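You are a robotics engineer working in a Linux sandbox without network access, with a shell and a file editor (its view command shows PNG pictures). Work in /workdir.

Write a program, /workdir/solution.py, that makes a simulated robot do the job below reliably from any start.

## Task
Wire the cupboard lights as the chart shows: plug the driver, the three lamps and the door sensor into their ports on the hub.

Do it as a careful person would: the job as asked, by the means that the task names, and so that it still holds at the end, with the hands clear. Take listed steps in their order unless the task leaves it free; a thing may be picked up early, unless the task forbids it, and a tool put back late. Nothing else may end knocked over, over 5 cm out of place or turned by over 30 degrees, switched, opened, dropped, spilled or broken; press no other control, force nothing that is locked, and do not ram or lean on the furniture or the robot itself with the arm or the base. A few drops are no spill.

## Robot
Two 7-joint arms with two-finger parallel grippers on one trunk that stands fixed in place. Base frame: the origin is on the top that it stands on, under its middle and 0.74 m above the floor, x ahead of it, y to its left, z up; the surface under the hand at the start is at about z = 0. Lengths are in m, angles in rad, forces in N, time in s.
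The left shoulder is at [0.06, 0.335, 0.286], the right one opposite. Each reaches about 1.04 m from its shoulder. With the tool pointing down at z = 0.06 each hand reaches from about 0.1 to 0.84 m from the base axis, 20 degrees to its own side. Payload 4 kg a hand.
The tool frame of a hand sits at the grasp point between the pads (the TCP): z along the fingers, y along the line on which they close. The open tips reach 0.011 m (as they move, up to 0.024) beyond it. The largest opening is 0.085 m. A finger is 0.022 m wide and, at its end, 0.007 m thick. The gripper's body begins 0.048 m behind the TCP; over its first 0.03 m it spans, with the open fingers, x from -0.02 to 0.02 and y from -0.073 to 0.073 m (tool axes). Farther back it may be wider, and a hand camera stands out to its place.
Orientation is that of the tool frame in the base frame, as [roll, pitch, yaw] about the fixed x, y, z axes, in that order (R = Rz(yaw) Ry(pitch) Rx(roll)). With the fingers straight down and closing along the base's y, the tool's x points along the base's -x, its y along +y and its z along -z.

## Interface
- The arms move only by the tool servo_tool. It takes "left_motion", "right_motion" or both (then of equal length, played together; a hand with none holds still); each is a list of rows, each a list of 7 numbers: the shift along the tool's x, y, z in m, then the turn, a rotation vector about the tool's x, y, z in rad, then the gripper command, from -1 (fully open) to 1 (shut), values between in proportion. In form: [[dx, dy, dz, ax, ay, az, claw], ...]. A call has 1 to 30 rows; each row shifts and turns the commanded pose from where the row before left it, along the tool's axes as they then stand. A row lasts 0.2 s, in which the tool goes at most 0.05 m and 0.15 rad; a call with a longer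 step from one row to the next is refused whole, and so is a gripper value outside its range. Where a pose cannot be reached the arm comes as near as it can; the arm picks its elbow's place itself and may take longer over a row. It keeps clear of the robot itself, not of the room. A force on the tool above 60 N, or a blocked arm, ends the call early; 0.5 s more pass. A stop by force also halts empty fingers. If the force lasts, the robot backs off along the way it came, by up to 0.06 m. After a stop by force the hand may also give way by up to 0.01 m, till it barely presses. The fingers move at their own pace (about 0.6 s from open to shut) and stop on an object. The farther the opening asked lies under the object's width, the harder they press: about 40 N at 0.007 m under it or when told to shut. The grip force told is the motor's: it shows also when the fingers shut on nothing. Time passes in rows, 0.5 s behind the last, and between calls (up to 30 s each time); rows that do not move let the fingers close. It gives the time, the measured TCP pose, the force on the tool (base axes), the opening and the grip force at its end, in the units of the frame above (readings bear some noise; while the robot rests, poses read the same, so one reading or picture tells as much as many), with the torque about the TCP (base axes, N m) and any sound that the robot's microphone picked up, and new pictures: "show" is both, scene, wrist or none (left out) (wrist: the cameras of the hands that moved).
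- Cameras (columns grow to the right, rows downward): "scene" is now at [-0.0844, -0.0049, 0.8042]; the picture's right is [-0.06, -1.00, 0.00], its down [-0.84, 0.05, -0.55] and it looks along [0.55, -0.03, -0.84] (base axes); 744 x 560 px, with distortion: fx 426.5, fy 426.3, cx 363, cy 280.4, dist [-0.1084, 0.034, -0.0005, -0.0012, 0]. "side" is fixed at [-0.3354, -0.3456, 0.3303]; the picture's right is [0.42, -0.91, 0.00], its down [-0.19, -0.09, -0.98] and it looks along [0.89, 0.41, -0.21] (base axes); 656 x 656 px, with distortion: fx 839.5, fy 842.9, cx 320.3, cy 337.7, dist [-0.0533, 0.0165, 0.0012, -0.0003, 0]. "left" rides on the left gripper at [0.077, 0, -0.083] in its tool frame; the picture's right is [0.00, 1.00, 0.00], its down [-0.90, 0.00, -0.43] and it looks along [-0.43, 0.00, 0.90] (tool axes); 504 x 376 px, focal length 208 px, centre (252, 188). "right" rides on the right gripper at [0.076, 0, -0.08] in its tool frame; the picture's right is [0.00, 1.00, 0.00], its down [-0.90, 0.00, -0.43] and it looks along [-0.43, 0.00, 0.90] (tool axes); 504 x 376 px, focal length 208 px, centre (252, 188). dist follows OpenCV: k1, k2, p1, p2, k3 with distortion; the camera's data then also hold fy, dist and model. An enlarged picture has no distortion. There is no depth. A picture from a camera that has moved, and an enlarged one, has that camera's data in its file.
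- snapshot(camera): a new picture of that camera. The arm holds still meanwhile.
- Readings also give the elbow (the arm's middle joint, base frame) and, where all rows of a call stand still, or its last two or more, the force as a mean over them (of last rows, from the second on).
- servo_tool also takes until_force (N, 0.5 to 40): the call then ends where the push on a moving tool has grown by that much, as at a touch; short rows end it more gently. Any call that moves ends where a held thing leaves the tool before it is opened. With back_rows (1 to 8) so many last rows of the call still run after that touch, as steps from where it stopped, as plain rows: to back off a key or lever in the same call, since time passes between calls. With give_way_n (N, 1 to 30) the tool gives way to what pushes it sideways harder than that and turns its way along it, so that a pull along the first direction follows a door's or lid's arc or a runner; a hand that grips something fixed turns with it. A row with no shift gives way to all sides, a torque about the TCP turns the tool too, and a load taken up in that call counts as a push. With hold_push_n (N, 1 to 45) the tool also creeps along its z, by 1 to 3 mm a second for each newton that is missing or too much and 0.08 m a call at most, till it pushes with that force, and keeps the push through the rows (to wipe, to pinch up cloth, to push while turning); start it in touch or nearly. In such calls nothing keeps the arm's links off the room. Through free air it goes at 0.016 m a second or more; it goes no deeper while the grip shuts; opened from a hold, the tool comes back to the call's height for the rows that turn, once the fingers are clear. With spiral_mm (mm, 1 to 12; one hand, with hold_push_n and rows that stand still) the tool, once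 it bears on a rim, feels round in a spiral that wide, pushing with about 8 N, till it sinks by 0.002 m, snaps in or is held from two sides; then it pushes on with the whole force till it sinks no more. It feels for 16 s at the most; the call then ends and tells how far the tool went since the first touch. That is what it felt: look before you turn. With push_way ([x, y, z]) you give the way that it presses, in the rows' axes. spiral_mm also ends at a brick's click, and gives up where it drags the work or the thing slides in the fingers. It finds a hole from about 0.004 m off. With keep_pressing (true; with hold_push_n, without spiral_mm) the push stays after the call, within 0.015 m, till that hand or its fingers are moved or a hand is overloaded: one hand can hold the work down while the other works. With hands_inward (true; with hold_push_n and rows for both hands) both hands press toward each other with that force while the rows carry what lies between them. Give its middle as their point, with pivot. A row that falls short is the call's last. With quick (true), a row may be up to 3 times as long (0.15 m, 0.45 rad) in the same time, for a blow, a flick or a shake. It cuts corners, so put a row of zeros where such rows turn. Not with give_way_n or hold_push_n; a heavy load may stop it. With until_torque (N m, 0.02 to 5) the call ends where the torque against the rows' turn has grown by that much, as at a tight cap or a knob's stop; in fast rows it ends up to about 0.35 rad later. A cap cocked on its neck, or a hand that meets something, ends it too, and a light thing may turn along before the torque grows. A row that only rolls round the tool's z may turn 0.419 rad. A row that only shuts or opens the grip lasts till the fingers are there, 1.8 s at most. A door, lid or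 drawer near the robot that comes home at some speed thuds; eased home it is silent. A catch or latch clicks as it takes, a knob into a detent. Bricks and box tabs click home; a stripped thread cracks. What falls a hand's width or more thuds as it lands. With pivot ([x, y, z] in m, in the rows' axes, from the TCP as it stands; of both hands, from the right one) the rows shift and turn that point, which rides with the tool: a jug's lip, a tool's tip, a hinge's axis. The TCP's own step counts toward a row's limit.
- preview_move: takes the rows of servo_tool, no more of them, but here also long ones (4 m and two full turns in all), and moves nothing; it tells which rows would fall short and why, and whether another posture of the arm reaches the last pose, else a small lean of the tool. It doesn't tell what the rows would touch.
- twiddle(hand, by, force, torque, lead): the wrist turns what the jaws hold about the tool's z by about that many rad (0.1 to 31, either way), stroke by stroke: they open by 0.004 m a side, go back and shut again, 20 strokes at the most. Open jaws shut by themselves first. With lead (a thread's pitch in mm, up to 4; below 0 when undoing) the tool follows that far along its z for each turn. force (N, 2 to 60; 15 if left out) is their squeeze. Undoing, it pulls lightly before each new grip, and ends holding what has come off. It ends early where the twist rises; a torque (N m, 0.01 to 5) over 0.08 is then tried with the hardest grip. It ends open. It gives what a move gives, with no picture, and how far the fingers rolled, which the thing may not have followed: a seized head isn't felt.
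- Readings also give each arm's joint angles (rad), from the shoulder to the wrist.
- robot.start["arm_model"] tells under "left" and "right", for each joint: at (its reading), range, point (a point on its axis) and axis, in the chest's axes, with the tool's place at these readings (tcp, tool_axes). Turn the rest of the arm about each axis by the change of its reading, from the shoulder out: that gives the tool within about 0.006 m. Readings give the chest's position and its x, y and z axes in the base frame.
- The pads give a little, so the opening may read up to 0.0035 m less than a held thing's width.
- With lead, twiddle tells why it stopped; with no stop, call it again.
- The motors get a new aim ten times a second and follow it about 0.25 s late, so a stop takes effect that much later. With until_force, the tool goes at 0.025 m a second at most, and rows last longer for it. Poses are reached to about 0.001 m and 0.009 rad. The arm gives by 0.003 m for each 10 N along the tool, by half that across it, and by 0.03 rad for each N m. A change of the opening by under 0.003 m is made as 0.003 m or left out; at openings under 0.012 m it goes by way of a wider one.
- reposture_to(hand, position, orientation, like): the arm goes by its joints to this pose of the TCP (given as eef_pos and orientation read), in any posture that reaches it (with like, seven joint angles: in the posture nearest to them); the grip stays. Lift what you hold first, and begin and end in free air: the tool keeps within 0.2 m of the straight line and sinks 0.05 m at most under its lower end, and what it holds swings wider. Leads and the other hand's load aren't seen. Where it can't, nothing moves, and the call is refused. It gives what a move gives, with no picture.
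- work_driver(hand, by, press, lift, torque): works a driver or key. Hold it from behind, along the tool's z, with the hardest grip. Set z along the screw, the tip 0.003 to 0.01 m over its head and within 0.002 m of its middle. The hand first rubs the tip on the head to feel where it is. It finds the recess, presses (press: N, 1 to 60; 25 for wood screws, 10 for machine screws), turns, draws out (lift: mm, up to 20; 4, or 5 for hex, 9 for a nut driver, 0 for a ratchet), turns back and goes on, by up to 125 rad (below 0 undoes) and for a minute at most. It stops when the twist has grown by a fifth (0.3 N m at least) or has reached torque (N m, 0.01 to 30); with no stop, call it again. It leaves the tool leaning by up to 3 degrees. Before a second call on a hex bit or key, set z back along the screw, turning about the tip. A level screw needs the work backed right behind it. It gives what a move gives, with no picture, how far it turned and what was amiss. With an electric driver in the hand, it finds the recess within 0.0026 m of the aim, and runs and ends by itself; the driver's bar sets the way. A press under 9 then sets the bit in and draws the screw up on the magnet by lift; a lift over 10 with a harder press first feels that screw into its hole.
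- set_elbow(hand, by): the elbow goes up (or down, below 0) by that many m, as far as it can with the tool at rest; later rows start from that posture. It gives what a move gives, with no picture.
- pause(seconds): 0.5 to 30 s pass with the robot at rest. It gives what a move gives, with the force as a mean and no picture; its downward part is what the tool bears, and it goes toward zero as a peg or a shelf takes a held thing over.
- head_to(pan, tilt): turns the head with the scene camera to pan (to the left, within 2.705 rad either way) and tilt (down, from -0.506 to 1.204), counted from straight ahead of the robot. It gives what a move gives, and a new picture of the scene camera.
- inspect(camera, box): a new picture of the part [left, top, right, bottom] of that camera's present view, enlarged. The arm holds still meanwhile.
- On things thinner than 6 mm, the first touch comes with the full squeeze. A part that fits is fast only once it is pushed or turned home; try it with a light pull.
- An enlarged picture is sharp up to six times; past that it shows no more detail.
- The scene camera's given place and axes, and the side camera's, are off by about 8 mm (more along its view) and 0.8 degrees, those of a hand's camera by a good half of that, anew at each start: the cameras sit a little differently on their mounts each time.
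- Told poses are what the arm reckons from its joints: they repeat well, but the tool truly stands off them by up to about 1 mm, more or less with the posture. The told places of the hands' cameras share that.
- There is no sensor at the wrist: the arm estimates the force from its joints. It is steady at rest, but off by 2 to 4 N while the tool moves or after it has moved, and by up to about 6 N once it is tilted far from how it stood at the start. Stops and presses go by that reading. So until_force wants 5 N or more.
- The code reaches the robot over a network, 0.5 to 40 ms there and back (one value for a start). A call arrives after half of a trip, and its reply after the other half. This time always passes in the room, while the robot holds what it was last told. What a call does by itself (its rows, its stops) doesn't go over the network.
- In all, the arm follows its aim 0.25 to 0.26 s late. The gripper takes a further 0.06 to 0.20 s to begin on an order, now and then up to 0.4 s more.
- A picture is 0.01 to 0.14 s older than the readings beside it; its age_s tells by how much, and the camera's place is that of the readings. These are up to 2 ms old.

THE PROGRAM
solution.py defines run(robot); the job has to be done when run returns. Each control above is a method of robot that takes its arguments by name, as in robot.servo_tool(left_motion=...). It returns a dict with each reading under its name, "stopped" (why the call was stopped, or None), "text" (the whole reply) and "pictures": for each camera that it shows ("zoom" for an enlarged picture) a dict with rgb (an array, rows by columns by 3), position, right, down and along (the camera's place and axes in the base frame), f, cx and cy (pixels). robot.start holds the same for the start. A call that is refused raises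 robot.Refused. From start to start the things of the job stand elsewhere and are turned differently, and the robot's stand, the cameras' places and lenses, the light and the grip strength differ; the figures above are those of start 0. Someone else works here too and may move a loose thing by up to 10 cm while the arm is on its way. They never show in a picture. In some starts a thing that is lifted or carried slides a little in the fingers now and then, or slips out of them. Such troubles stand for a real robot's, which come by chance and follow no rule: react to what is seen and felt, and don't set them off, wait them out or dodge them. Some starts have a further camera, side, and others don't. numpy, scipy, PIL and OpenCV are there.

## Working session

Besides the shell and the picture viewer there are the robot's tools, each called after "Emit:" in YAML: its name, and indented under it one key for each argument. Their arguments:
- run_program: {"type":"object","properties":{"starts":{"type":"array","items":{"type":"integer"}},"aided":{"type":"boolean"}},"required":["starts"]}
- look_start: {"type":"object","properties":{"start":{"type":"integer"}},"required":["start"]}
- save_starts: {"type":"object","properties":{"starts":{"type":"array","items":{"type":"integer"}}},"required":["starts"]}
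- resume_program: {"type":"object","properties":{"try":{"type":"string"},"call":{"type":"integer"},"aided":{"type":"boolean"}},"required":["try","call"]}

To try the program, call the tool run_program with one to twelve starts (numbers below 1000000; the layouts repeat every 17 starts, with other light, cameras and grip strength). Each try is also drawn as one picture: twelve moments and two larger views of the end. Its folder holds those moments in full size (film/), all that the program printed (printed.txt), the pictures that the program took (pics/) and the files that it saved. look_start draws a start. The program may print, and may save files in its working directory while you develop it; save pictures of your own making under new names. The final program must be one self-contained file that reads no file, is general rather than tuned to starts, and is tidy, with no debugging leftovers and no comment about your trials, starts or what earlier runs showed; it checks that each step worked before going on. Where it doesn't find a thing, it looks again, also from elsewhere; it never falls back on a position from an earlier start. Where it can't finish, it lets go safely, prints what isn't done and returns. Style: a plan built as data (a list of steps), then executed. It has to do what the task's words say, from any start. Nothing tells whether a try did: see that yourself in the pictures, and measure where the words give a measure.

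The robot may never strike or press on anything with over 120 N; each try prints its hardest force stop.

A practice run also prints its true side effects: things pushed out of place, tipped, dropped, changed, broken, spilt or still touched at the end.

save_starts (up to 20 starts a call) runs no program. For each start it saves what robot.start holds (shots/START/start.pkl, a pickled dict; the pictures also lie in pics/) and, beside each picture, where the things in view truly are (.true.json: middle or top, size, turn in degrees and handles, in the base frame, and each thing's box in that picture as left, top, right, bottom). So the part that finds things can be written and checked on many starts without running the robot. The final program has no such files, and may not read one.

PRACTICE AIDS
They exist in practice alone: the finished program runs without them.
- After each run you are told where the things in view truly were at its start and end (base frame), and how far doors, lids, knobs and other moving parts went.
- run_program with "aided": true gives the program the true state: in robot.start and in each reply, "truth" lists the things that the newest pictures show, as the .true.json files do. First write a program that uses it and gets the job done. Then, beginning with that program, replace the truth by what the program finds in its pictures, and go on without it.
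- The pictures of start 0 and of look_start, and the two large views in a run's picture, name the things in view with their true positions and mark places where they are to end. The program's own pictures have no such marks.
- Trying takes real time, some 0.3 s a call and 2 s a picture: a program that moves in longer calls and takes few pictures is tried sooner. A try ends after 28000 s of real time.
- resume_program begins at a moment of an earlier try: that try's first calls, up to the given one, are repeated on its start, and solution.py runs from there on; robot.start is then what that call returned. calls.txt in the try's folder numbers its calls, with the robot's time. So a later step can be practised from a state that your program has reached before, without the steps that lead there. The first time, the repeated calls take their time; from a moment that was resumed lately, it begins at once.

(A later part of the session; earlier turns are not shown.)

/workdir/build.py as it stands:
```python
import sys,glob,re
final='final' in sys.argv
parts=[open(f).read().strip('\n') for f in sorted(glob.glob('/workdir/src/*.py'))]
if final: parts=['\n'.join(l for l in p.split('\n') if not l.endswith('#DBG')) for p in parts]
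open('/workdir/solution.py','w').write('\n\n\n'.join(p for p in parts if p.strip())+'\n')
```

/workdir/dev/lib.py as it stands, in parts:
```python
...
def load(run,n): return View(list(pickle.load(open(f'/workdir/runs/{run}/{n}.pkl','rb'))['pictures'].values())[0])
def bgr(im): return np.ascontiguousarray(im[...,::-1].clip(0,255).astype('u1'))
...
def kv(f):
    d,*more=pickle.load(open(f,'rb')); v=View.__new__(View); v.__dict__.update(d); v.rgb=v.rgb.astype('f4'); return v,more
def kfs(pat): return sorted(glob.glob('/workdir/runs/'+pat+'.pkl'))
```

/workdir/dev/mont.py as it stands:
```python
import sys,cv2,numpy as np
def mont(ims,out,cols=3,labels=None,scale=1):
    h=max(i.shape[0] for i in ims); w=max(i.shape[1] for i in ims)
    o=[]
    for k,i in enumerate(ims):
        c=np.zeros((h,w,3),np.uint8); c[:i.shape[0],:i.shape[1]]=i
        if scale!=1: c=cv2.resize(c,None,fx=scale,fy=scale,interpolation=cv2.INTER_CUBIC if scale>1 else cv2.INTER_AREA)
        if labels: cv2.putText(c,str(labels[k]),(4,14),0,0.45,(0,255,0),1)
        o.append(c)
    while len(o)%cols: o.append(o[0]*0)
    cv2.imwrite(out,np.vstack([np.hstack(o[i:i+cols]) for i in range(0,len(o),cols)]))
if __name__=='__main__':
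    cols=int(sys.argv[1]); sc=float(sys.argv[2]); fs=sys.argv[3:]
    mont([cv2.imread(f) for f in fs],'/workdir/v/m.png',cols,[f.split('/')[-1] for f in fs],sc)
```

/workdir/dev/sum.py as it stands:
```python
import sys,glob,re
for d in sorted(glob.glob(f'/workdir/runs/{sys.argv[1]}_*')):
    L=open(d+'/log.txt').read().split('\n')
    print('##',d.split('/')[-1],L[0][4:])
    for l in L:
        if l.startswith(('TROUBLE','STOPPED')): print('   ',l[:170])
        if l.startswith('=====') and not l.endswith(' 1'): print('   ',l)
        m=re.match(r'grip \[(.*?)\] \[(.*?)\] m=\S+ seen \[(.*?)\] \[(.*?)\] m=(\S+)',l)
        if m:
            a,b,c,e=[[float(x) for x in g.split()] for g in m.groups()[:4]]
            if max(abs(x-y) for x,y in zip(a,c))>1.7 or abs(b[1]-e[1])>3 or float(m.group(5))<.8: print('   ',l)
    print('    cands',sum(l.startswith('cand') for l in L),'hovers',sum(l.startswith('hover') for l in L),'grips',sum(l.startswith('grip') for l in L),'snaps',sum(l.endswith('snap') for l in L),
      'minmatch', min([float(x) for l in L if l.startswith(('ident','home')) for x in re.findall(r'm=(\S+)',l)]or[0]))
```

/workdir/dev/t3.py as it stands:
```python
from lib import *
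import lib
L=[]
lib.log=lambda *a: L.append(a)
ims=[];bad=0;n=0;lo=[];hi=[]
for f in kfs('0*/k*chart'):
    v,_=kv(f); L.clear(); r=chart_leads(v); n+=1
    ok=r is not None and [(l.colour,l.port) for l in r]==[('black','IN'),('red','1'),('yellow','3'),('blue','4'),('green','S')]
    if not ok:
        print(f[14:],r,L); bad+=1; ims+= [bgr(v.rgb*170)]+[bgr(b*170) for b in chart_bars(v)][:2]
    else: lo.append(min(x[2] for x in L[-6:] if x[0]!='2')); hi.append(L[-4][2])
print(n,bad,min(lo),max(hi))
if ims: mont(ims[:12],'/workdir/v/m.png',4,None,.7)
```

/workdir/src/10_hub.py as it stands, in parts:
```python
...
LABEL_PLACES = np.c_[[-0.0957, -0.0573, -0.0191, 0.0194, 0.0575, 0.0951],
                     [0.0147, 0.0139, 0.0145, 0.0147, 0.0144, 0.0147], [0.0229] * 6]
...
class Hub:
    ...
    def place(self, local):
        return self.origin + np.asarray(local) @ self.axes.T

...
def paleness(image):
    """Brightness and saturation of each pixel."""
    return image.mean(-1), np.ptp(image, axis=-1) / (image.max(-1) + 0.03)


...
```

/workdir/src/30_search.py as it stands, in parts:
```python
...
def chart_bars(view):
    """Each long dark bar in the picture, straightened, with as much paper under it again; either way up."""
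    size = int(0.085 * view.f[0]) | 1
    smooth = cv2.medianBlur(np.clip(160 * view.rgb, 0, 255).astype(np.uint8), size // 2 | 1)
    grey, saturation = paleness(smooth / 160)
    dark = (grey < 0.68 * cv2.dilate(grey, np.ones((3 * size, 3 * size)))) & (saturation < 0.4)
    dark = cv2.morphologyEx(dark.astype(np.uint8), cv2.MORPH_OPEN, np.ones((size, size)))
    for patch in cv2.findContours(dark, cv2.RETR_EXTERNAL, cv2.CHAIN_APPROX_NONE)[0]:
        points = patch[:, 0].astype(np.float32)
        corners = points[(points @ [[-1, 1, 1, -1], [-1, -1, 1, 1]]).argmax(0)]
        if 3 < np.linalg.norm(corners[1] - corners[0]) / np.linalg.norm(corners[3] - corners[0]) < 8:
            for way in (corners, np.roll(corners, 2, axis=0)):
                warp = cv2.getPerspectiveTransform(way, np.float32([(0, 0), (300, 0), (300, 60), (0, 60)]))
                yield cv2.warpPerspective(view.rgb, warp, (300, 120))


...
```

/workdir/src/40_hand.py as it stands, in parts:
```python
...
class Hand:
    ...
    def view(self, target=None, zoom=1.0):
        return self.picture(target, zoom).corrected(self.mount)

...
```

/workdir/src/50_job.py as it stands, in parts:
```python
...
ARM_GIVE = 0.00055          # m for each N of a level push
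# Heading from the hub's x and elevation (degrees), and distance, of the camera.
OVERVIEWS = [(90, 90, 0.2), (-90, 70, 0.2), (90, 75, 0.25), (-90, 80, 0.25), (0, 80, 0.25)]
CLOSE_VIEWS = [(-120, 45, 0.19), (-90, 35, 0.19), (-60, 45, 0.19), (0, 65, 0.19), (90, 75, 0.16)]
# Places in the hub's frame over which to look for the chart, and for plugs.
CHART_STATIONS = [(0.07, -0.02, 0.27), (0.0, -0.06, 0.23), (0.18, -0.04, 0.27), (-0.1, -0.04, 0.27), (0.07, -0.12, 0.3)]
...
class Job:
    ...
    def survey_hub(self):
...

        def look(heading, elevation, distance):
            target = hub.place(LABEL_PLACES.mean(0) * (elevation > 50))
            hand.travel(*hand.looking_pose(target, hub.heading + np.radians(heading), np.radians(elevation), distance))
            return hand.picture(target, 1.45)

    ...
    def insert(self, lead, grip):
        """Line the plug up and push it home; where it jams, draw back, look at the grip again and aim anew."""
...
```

View /workdir/v/m.png

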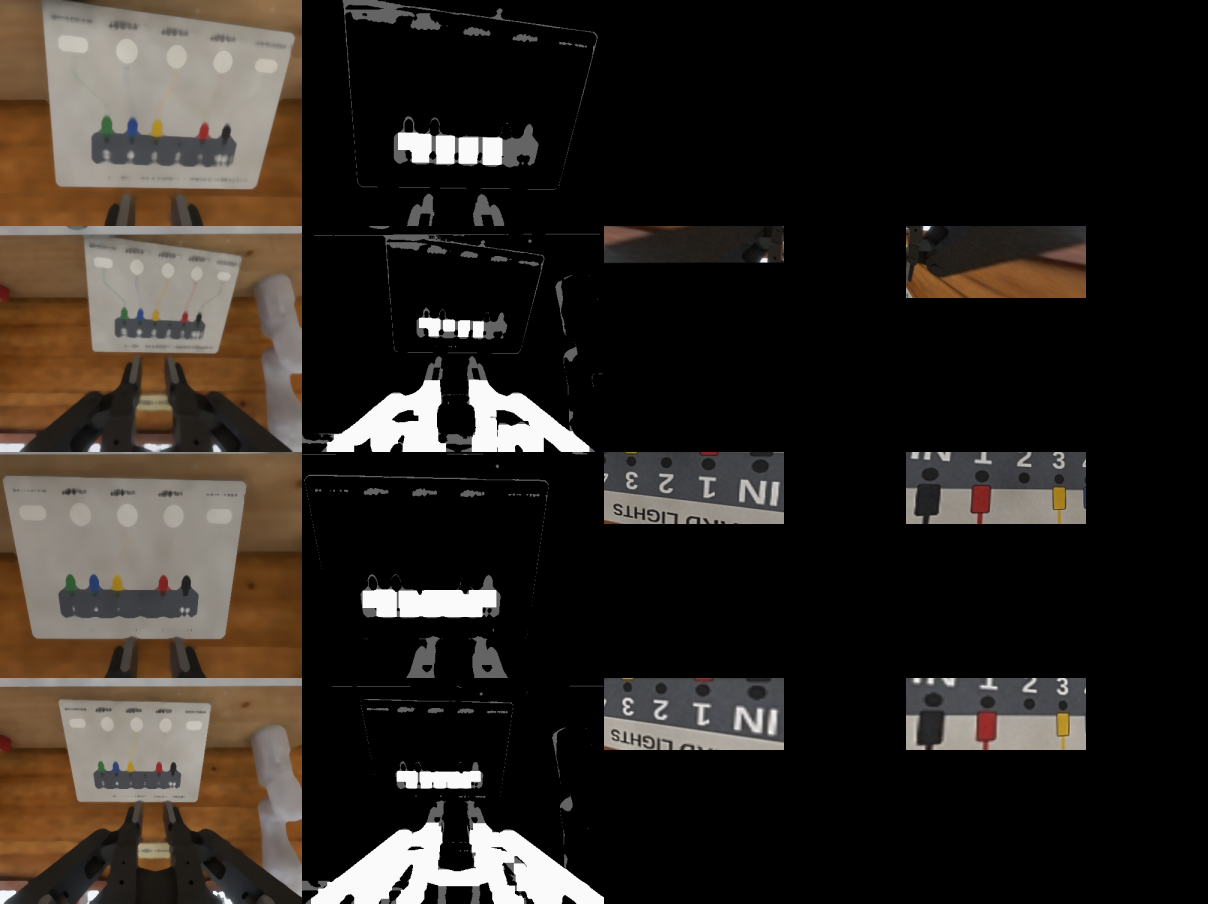

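```bash
cd /workdir; python - <<'E'
s=open('src/30_search.py').read()
a=s.index('    smooth = cv2.medianBlur'); b=s.index('    for patch in cv2.findContours(dark')
s=s[:a]+'''    grey, saturation = paleness(cv2.GaussianBlur(view.rgb, (0, 0), 0.7))
    dark = ((grey < 0.68 * cv2.dilate(grey, np.ones((3 * size, 3 * size)))) & (saturation < 0.4)).astype(np.uint8)
    _, names, stats, _ = cv2.connectedComponentsWithStats(1 - dark, connectivity=4)
    dark |= stats[names, cv2.CC_STAT_AREA] < size ** 2
    dark = cv2.morphologyEx(dark, cv2.MORPH_OPEN, np.ones((size, size)))
'''+s[b:]
open('src/30_search.py','w').write(s)
E
python dev/t3.py | cut -c1-250
```

```text
008_start105/k007_chart.pkl None []
55 1 0.37 0.0
```

View /workdir/v/m.png

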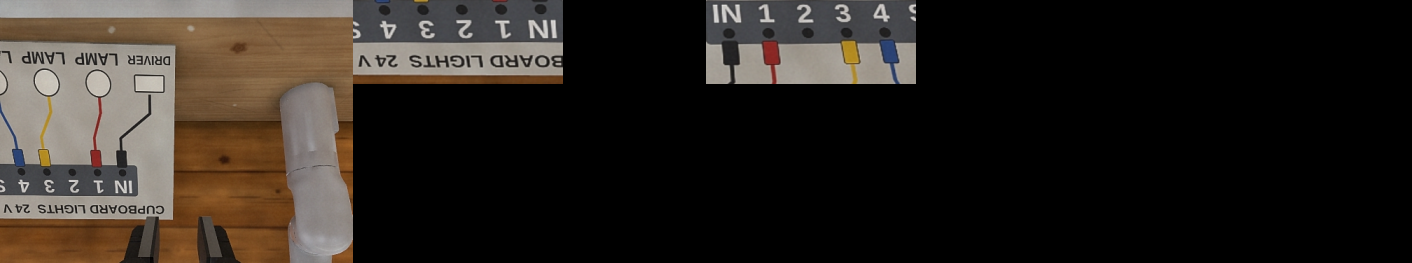

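```bash
cd /workdir; python - <<'E'
s=open('src/50_job.py').read()
s=s.replace('''# Heading from the hub's x and elevation (degrees), and distance, of the camera.
OVERVIEWS = [(90, 90, 0.2), (-90, 70, 0.2), (90, 75, 0.25), (-90, 80, 0.25), (0, 80, 0.25)]
CLOSE_VIEWS = [(-120, 45, 0.19), (-90, 35, 0.19), (-60, 45, 0.19), (0, 65, 0.19), (90, 75, 0.16)]
''','''# Views of the hub: the camera's heading and elevation (degrees), its distance, and how far along the hub it aims.
OVERVIEWS = [(90, 90, 0.2, 0), (-90, 70, 0.2, 0), (90, 75, 0.25, 0), (-90, 80, 0.25, 0), (0, 80, 0.25, 0)]
CLOSE_VIEWS = [(-120, 45, 0.19, 0), (-90, 35, 0.19, 0), (-60, 45, 0.19, 0), (0, 65, 0.19, 0),
               (90, 75, 0.15, 0.11), (90, 75, 0.15, 0), (90, 75, 0.15, -0.11)]
''')
s=s.replace('''        def look(heading, elevation, distance):
            target = hub.place(LABEL_PLACES.mean(0) * (elevation > 50))
''','''        def look(heading, elevation, distance, along):
            target = hub.place(LABEL_PLACES.mean(0) * (elevation > 50) + (along, 0, 0))
''')
open('src/50_job.py','w').write(s)
s=open('dev/sum.py').read()
s=s.replace("import sys,glob,re","""import sys,glob,re,json,numpy as np
def truth(i):
    T={}
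    for f in glob.glob(f'/workdir/shots/{i%17}/pics/*.true.json'):
        d=json.load(open(f)); d=d if isinstance(d,list) else d.get('things',d)
        for t in d: T[t['name']]=t
    return {c:np.array(T[n+' plug']['centre'])*1e3 for c,n in zip(['black','red','yellow','blue','green'],['driver','left lamp','middle lamp','right lamp','sensor'])}""")
s=s.replace("""    for l in L:
""","""    T=truth(int(d.split('start')[-1]))
    for l in L:
        if l.startswith('====='): col=l.split()[2]
        if l.startswith('ident'):
            p=np.array(l.split('[')[1].split(']')[0].split(),float)
            if np.linalg.norm(p-T[col])>14: print('    MOVED',col,T[col],l)
""",1)
s+="""    if len(sys.argv)>2: print('    snapdepth',[l.split('[')[1].split(']')[0].split()[1] for l in L if l.endswith('snap')],'home',[l.split('[')[1].split(']')[0].split()[1] for l in L if l.startswith('home')][-5:])
"""
open('dev/sum.py','w').write(s)
E
python build.py; python dev/sum.py 008 | grep -E 'MOVED'
```

```text
    MOVED green [748. -85.  25.] identified [ 522.3 -147.3    8.2] [132.   -0.7   1.1] m=1.00
```

Emit:
run_program:
  starts: [111,112,113,114,115,116,117,118]

```text
start 111: the program ran to its end; ended at 265 s after 201 calls; force stops 0; side effects: none; picture: runs/009_start111/film.png
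truly, at the start (base frame, m): driver lead middle [0.131, -0.013, 0.02]; driver plug middle [0.166, -0.077, 0.025], turned -87.0 degrees; left lamp lead middle [0.359, 0.017, 0.02]; left lamp plug middle [0.261, -0.088, 0.025], turned 176.0 degrees; middle lamp lead middle [0.644, 0.067, 0.02]; middle lamp plug middle [0.614, -0.058, 0.025], turned 180.0 degrees; right lamp lead middle [0.786, -0.026, 0.02]; right lamp plug middle [0.672, -0.08, 0.025], turned 170.0 degrees; sensor lead middle [0.915, -0.038, 0.02]; sensor plug middle [0.757, -0.103, 0.025], turned 88.0 degrees; wiring chart middle [0.486, 0.265, 0.133], turned -3.0 degrees
truly, at the end (base frame, m): driver lead middle [0.255, -0.073, 0.022]; driver plug middle [0.335, -0.084, 0.037], turned 0.0 degrees; left lamp lead middle [0.341, -0.045, 0.027]; left lamp plug middle [0.373, -0.084, 0.037], turned 0.0 degrees; middle lamp lead middle [0.534, -0.048, 0.023]; middle lamp plug middle [0.449, -0.084, 0.037], turned 0.0 degrees; right lamp lead middle [0.619, -0.068, 0.021]; right lamp plug middle [0.487, -0.084, 0.037], turned 0.0 degrees; sensor lead middle [0.756, -0.112, 0.023]; sensor plug middle [0.525, -0.082, 0.037], turned 1.0 degrees; wiring chart middle [0.486, 0.265, 0.133], turned -3.0 degrees
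The chart shows: the black plug (port IN), the red plug (port 1), the yellow plug (port 3), the blue plug (port 4), the green plug (port S)
All five plugs are in their ports.

start 112: the program ran to its end; ended at 260 s after 200 calls; force stops 0; side effects: none; picture: runs/009_start112/film.png
truly, at the start (base frame, m): driver lead middle [0.154, -0.038, 0.02]; driver plug middle [0.223, -0.103, 0.025], turned -89.0 degrees; left lamp lead middle [0.351, 0.029, 0.02]; left lamp plug middle [0.248, -0.051, 0.025], turned -179.0 degrees; middle lamp lead middle [0.638, 0.05, 0.02]; middle lamp plug middle [0.591, -0.075, 0.025], turned -179.0 degrees; right lamp lead middle [0.774, -0.021, 0.02]; right lamp plug middle [0.653, -0.063, 0.025], turned 170.0 degrees; sensor lead middle [0.91, -0.036, 0.02]; sensor plug middle [0.747, -0.083, 0.025], turned 90.0 degrees; wiring chart middle [0.56, 0.28, 0.133], turned -10.0 degrees
truly, at the end (base frame, m): driver lead middle [0.253, -0.073, 0.022]; driver plug middle [0.335, -0.084, 0.037], turned 0.0 degrees; left lamp lead middle [0.342, -0.044, 0.026]; left lamp plug middle [0.373, -0.084, 0.037], turned 0.0 degrees; middle lamp lead middle [0.535, -0.047, 0.023]; middle lamp plug middle [0.449, -0.084, 0.037], turned 0.0 degrees; right lamp lead middle [0.621, -0.067, 0.022]; right lamp plug middle [0.487, -0.084, 0.037], turned 0.0 degrees; sensor lead middle [0.755, -0.113, 0.023]; sensor plug middle [0.525, -0.082, 0.037], turned 1.0 degrees; wiring chart middle [0.56, 0.28, 0.133], turned -10.0 degrees
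The chart shows: the black plug (port IN), the red plug (port 1), the yellow plug (port 3), the blue plug (port 4), the green plug (port S)
All five plugs are in their ports.

start 113: the program ran to its end; ended at 262 s after 200 calls; force stops 0; side effects: none; picture: runs/009_start113/film.png
truly, at the start (base frame, m): driver lead middle [0.14, -0.029, 0.02]; driver plug middle [0.187, -0.092, 0.025], turned -81.0 degrees; left lamp lead middle [0.345, 0.016, 0.02]; left lamp plug middle [0.245, -0.079, 0.025], turned -175.0 degrees; middle lamp lead middle [0.644, 0.045, 0.02]; middle lamp plug middle [0.608, -0.092, 0.025], turned 178.0 degrees; right lamp lead middle [0.797, -0.024, 0.02]; right lamp plug middle [0.692, -0.078, 0.025], turned 166.0 degrees; sensor lead middle [0.915, -0.042, 0.02]; sensor plug middle [0.758, -0.121, 0.025], turned 84.0 degrees; wiring chart middle [0.473, 0.285, 0.133], turned -6.0 degrees
truly, at the end (base frame, m): driver lead middle [0.254, -0.073, 0.022]; driver plug middle [0.335, -0.084, 0.037], turned 0.0 degrees; left lamp lead middle [0.341, -0.044, 0.026]; left lamp plug middle [0.373, -0.084, 0.037], turned 0.0 degrees; middle lamp lead middle [0.535, -0.048, 0.023]; middle lamp plug middle [0.449, -0.084, 0.037], turned 0.0 degrees; right lamp lead middle [0.618, -0.069, 0.022]; right lamp plug middle [0.487, -0.084, 0.037], turned 0.0 degrees; sensor lead middle [0.756, -0.112, 0.024]; sensor plug middle [0.525, -0.082, 0.037], turned 0.0 degrees; wiring chart middle [0.473, 0.285, 0.133], turned -6.0 degrees
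The chart shows: the black plug (port IN), the red plug (port 1), the yellow plug (port 3), the blue plug (port 4), the green plug (port S)
All five plugs are in their ports.

start 114: the program ran to its end; ended at 262 s after 198 calls; force stops 0; side effects: none; picture: runs/009_start114/film.png
truly, at the start (base frame, m): driver lead middle [0.148, -0.026, 0.02]; driver plug middle [0.213, -0.09, 0.025], turned -93.0 degrees; left lamp lead middle [0.36, 0.022, 0.02]; left lamp plug middle [0.267, -0.073, 0.025], turned -178.0 degrees; middle lamp lead middle [0.649, 0.054, 0.02]; middle lamp plug middle [0.628, -0.084, 0.025], turned -178.0 degrees; right lamp lead middle [0.775, -0.02, 0.02]; right lamp plug middle [0.662, -0.064, 0.025], turned 177.0 degrees; sensor lead middle [0.908, -0.038, 0.02]; sensor plug middle [0.745, -0.073, 0.025], turned 78.0 degrees; wiring chart middle [0.446, 0.289, 0.133], turned 9.0 degrees
truly, at the end (base frame, m): driver lead middle [0.254, -0.073, 0.022]; driver plug middle [0.335, -0.084, 0.037], turned 0.0 degrees; left lamp lead middle [0.341, -0.045, 0.027]; left lamp plug middle [0.373, -0.084, 0.037], turned 0.0 degrees; middle lamp lead middle [0.535, -0.048, 0.023]; middle lamp plug middle [0.449, -0.084, 0.037], turned 0.0 degrees; right lamp lead middle [0.623, -0.065, 0.022]; right lamp plug middle [0.487, -0.084, 0.037], turned 0.0 degrees; sensor lead middle [0.756, -0.113, 0.023]; sensor plug middle [0.525, -0.082, 0.037], turned 1.0 degrees; wiring chart middle [0.446, 0.289, 0.133], turned 9.0 degrees
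The chart shows: the black plug (port IN), the red plug (port 1), the yellow plug (port 3), the blue plug (port 4), the green plug (port S)
All five plugs are in their ports.

start 115: the program ran to its end; ended at 265 s after 200 calls; force stops 0; side effects: none; picture: runs/009_start115/film.png
truly, at the start (base frame, m): driver lead middle [0.142, -0.031, 0.02]; driver plug middle [0.193, -0.097, 0.025], turned -87.0 degrees; left lamp lead middle [0.36, 0.018, 0.02]; left lamp plug middle [0.276, -0.085, 0.025], turned -171.0 degrees; middle lamp lead middle [0.639, 0.063, 0.02]; middle lamp plug middle [0.595, -0.054, 0.025], turned -179.0 degrees; right lamp lead middle [0.787, -0.026, 0.02]; right lamp plug middle [0.674, -0.081, 0.025], turned 167.0 degrees; sensor lead middle [0.918, -0.041, 0.02]; sensor plug middle [0.763, -0.113, 0.025], turned 84.0 degrees; wiring chart middle [0.532, 0.284, 0.133], turned 5.0 degrees
truly, at the end (base frame, m): driver lead middle [0.255, -0.074, 0.022]; driver plug middle [0.335, -0.084, 0.037], turned 0.0 degrees; left lamp lead middle [0.342, -0.044, 0.027]; left lamp plug middle [0.373, -0.084, 0.037], turned 0.0 degrees; middle lamp lead middle [0.534, -0.047, 0.023]; middle lamp plug middle [0.449, -0.084, 0.037], turned 0.0 degrees; right lamp lead middle [0.618, -0.069, 0.022]; right lamp plug middle [0.487, -0.084, 0.037], turned 0.0 degrees; sensor lead middle [0.756, -0.113, 0.023]; sensor plug middle [0.525, -0.082, 0.037], turned 0.0 degrees; wiring chart middle [0.532, 0.284, 0.133], turned 5.0 degrees
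The chart shows: the black plug (port IN), the red plug (port 1), the yellow plug (port 3), the blue plug (port 4), the green plug (port S)
All five plugs are in their ports.

start 116: the program ran to its end; ended at 262 s after 197 calls; force stops 0; side effects: none; picture: runs/009_start116/film.png
truly, at the start (base frame, m): driver lead middle [0.132, -0.012, 0.02]; driver plug middle [0.168, -0.068, 0.025], turned -81.0 degrees; left lamp lead middle [0.359, 0.02, 0.02]; left lamp plug middle [0.266, -0.078, 0.025], turned -178.0 degrees; middle lamp lead middle [0.651, 0.072, 0.02]; middle lamp plug middle [0.63, -0.059, 0.025], turned 176.0 degrees; right lamp lead middle [0.781, -0.023, 0.02]; right lamp plug middle [0.668, -0.072, 0.025], turned 176.0 degrees; sensor lead middle [0.919, -0.041, 0.02]; sensor plug middle [0.765, -0.117, 0.025], turned 86.0 degrees; wiring chart middle [0.57, 0.282, 0.133], turned 9.0 degrees
truly, at the end (base frame, m): driver lead middle [0.255, -0.073, 0.022]; driver plug middle [0.335, -0.084, 0.037], turned 0.0 degrees; left lamp lead middle [0.341, -0.045, 0.027]; left lamp plug middle [0.373, -0.084, 0.037], turned 0.0 degrees; middle lamp lead middle [0.535, -0.048, 0.023]; middle lamp plug middle [0.449, -0.084, 0.037], turned 0.0 degrees; right lamp lead middle [0.619, -0.068, 0.021]; right lamp plug middle [0.487, -0.084, 0.037], turned 0.0 degrees; sensor lead middle [0.756, -0.112, 0.024]; sensor plug middle [0.525, -0.082, 0.037], turned 0.0 degrees; wiring chart middle [0.57, 0.282, 0.133], turned 9.0 degrees
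The chart shows: the black plug (port IN), the red plug (port 1), the yellow plug (port 3), the blue plug (port 4), the green plug (port S)
All five plugs are in their ports.

start 117: the program ran to its end; ended at 268 s after 202 calls; force stops 0; side effects: none; picture: runs/009_start117/film.png
truly, at the start (base frame, m): driver lead middle [0.136, -0.014, 0.02]; driver plug middle [0.181, -0.068, 0.025], turned -83.0 degrees; left lamp lead middle [0.351, 0.027, 0.02]; left lamp plug middle [0.25, -0.055, 0.025], turned -177.0 degrees; middle lamp lead middle [0.635, 0.057, 0.02]; middle lamp plug middle [0.589, -0.06, 0.025], turned -174.0 degrees; right lamp lead middle [0.79, -0.027, 0.02]; right lamp plug middle [0.687, -0.088, 0.025], turned 174.0 degrees; sensor lead middle [0.924, -0.042, 0.02]; sensor plug middle [0.777, -0.108, 0.025], turned 78.0 degrees; wiring chart middle [0.474, 0.29, 0.133], turned 1.0 degrees
truly, at the end (base frame, m): driver lead middle [0.255, -0.074, 0.022]; driver plug middle [0.335, -0.085, 0.037], turned 0.0 degrees; left lamp lead middle [0.341, -0.045, 0.026]; left lamp plug middle [0.373, -0.084, 0.037], turned 0.0 degrees; middle lamp lead middle [0.534, -0.047, 0.023]; middle lamp plug middle [0.449, -0.084, 0.037], turned 0.0 degrees; right lamp lead middle [0.618, -0.068, 0.022]; right lamp plug middle [0.487, -0.084, 0.037], turned 0.0 degrees; sensor lead middle [0.755, -0.114, 0.023]; sensor plug middle [0.525, -0.082, 0.037], turned 0.0 degrees; wiring chart middle [0.474, 0.29, 0.133], turned 1.0 degrees
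The chart shows: the black plug (port IN), the red plug (port 1), the yellow plug (port 3), the blue plug (port 4), the green plug (port S)
All five plugs are in their ports.

start 118: the program ran to its end; ended at 258 s after 200 calls; force stops 0; side effects: none; picture: runs/009_start118/film.png
truly, at the start (base frame, m): driver lead middle [0.149, -0.032, 0.02]; driver plug middle [0.213, -0.086, 0.025], turned -79.0 degrees; left lamp lead middle [0.361, 0.02, 0.02]; left lamp plug middle [0.272, -0.081, 0.025], turned -177.0 degrees; middle lamp lead middle [0.641, 0.055, 0.02]; middle lamp plug middle [0.602, -0.071, 0.025], turned -180.0 degrees; right lamp lead middle [0.776, -0.026, 0.02]; right lamp plug middle [0.649, -0.076, 0.025], turned 167.0 degrees; sensor lead middle [0.935, -0.041, 0.02]; sensor plug middle [0.801, -0.114, 0.025], turned 85.0 degrees; wiring chart middle [0.462, 0.266, 0.133], turned -2.0 degrees
truly, at the end (base frame, m): driver lead middle [0.254, -0.073, 0.022]; driver plug middle [0.335, -0.084, 0.037], turned 0.0 degrees; left lamp lead middle [0.342, -0.045, 0.027]; left lamp plug middle [0.373, -0.084, 0.037], turned 0.0 degrees; middle lamp lead middle [0.534, -0.048, 0.023]; middle lamp plug middle [0.449, -0.084, 0.037], turned 0.0 degrees; right lamp lead middle [0.62, -0.068, 0.022]; right lamp plug middle [0.487, -0.084, 0.037], turned 0.0 degrees; sensor lead middle [0.756, -0.112, 0.023]; sensor plug middle [0.525, -0.082, 0.037], turned 0.0 degrees; wiring chart middle [0.462, 0.266, 0.133], turned -2.0 degrees
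The chart shows: the black plug (port IN), the red plug (port 1), the yellow plug (port 3), the blue plug (port 4), the green plug (port S)
All five plugs are in their ports.
```

```bash
cd /workdir; python dev/sum.py 009 1
```

```text
## 009_start111 [6, 6, 6, 6, 6, 5, 3, 6, 3] [430.  -75.2  37.1] 0.09 [-2.5  2.9 -2.4 -9.9  6.7 -6. ] 0.12
    cands 6 hovers 5 grips 5 snaps 5 minmatch 0.98
    snapdepth ['0.2', '0.2', '0.', '0.2', '-0.'] home ['0.2', '0.4', '0.3', '0.3', '0.3']
## 009_start112 [6, 6, 6, 6, 6, 5, 3, 6, 3] [429.6 -75.2  36.7] -0.02 [3.  3.4 3.5 1.1 3.5 3.5] 0.14
    cands 5 hovers 5 grips 5 snaps 5 minmatch 0.98
    snapdepth ['-0.2', '0.3', '0.1', '-0.1', '0.2'] home ['0.', '-0.2', '0.6', '0.6', '0.7']
## 009_start113 [6, 6, 6, 6, 6, 5, 3, 6, 3] [430.1 -75.   37.2] 0.03 [-3.6 -2.8 -7.3 -1.6  1.  -0.8] 0.17
    cands 5 hovers 5 grips 5 snaps 5 minmatch 0.98
    snapdepth ['0.1', '0.3', '-0.1', '0.2', '0.8'] home ['0.2', '0.4', '0.4', '0.5', '0.7']
## 009_start114 [6, 6, 6, 6, 6, 5, 3, 6, 3] [429.8 -75.3  36.6] 0.02 [-0.1 -5.8  3.   3.1 -1.6 -4.1] 0.14
    cands 5 hovers 5 grips 5 snaps 5 minmatch 0.97
    snapdepth ['-0.5', '-0.2', '-0.3', '0.2', '-0.3'] home ['0.1', '0.3', '0.5', '0.4', '0.5']
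## 009_start115 [6, 6, 6, 6, 6, 5, 3, 6, 3] [429.9 -75.5  36.3] -0.04 [ 3.7  3.3  5.2 -3.   6.6  2.3] 0.14
    cands 5 hovers 5 grips 5 snaps 5 minmatch 0.99
    snapdepth ['0.1', '-0.3', '-0.1', '0.1', '-0.1'] home ['-0.5', '-0.3', '0.2', '0.3', '0.1']
## 009_start116 [6, 6, 6, 6, 6, 4, 3, 6, 3] [430.  -75.2  36.8] 0.16 [-0.2 -2.7 -3.6 -3.9 -8.4  0.6] 0.3
    cands 5 hovers 5 grips 5 snaps 5 minmatch 0.99
    snapdepth ['0.1', '0.2', '-0.2', '-0.2', '-0.7'] home ['-0.3', '0.2', '0.4', '0.1', '0.3']
## 009_start117 [5, 6, 5, 6, 6, 4, 3, 6, 3] [429.  -75.6  37.7] 0.04 [-3.3 -2.7 -3.7 -7.5  7.1 -7.8] 0.22
    grip [ 18.2   0.  -19.7] [ 0.  -0.1  0. ] m=0.00 seen [ 17.6   0.1 -21.3] [-0.2 -4.2 -0.1] m=1.00
    cands 5 hovers 5 grips 5 snaps 5 minmatch 0.98
    snapdepth ['-0.2', '-0.1', '0.1', '0.3', '-0.2'] home ['0.', '-0.', '0.3', '0.4', '0.3']
## 009_start118 [5, 5, 6, 6, 6, 4, 3, 6, 3] [429.8 -75.5  35.9] 0.14 [ -0.9  -1.9   6.1 -15.4   3.5   1.8] 0.34
    cands 5 hovers 5 grips 5 snaps 5 minmatch 0.97
    snapdepth ['0.2', '-0.', '-0.', '0.2', '-0.7'] home ['0.1', '0.6', '0.5', '0.3', '0.3']
```

```bash
cd /workdir; sed -n '/green plug (port S) 1/,$p' runs/008_start109/log.txt | cut -c1-170 | head -28; python - <<'E'
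import sys; sys.path.insert(0,'/workdir/dev')
from lib import *
fs=kfs('008_start109/k*')[-13:-5]
mont([bgr(kv(f)[0].rgb*170) for f in fs],'/workdir/v/m.png',4,[f.split('/')[-1] for f in fs],.8)
E
```

```text
===== the green plug (port S) 1
candidate [758.6 -88.   24.6]
identified [742.1 -83.3  24.6] [165.3   0.8  -1.6] m=1.00
hover free [741.7 -83.8  24.9] [165.7   0.3   0.1] m=1.00 lying [741.8 -83.8  25. ] [165.7   0.1   0. ] m=1.00
down t 218.8 [757.5 -88.4  45.3] [165.6   5.1  -3.2] F [-0.2  0.8  1.4] w 0.022 j7 136 []
  wanted [757.2 -89.   45.1]
shut t 219.9 [757.7 -88.7  45.6] [165.6   5.1  -3.2] F [-0.3  0.8  1.6] w 0.0164 j7 136 []
carry t 221.2 [757.3 -89.2  66.4] [165.6   5.1  -3.2] F [ 0.5  0.8 -0.1] w 0.0164 j7 136 []
carry t 224.3 [ 758.2 -116.8   64.6] [89.8  3.4 -4.8] F [ 0.   0.1 -0.2] w 0.0159 j7 63 []
carry t 234.2 [ 525.1 -114.9   66.3] [89.9  4.9 -0. ] F [2.4 1.9 0.2] w 0.0159 j7 37 []
carry t 235.1 [ 525.1 -117.1   57.3] [89.9  5.4 -0. ] F [ 1.3  1.1 -0.2] w 0.0159 j7 37 []
grip [ 18.4   0.  -19.1] [ 0. -5.  0.] m=0.00 seen [ 18.9  -0.1 -19.8] [ -0.1 -17.4  -0. ] m=1.00
STOPPED stopped in row 2 (right hand): the force on the tool changed by as much as was asked; the commanded pose now lies on the row's line, as far along as the tool got
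TROUBLE wire port S it has to be gripped anew
home green [-0.  0.  0.] [525.2 -75.4  36.8] [90.  0.  0.] m=0.00
===== the green plug (port S) 2
candidate [ 531.8 -154.1   24.6]
identified [ 522.3 -147.3    8.2] [132.   -0.7   1.1] m=1.00
hover free [ 522.3 -147.3    7.9] [131.8  -1.    1.2] m=0.83 lying [ 522.4 -147.2    7.5] [131.7  -0.1   0.1] m=0.81
down t 250.9 [ 534.5 -160.7   29.1] [131.8   0.1   0. ] F [-0.3  0.7 -0.7] w 0.022 j7 78 []
  wanted [ 534.3 -160.7   29.1]
shut t 251.9 [ 534.6 -160.7   29.3] [131.3   0.1   0. ] F [-0.3  1.  -0.8] w 0.0159 j7 78 []
carry t 253.9 [ 534.9 -160.8   66.3] [131.3   0.1  -0.1] F [-0.3  0.5 -0.7] w 0.0159 j7 80 []
carry t 256.1 [ 534.5 -118.9   66.5] [131.3   0.1   0. ] F [-1.4  0.4 -0.8] w 0.0159 j7 77 []
carry t 258.1 [ 534.8 -117.9   66.7] [90.3  0.7 -0.2] F [0.7 1.1 0.9] w 0.0159 j7 42 []
carry t 259.0 [ 525.  -118.5   66.3] [89.9  1.2 -0.3] F [1.3 2.  1.6] w 0.0159 j7 40 []
carry t 259.8 [ 524.8 -118.5   57.9] [90.   1.2  0.3] F [0.7 1.3 2.8] w 0.0159 j7 40 []
grip [ 18.3   0.  -21.4] [ 0.  -1.1  0. ] m=0.00 seen [ 18.3  -0.1 -21.9] [-0.1 -0.3 -0.1] m=1.00
```

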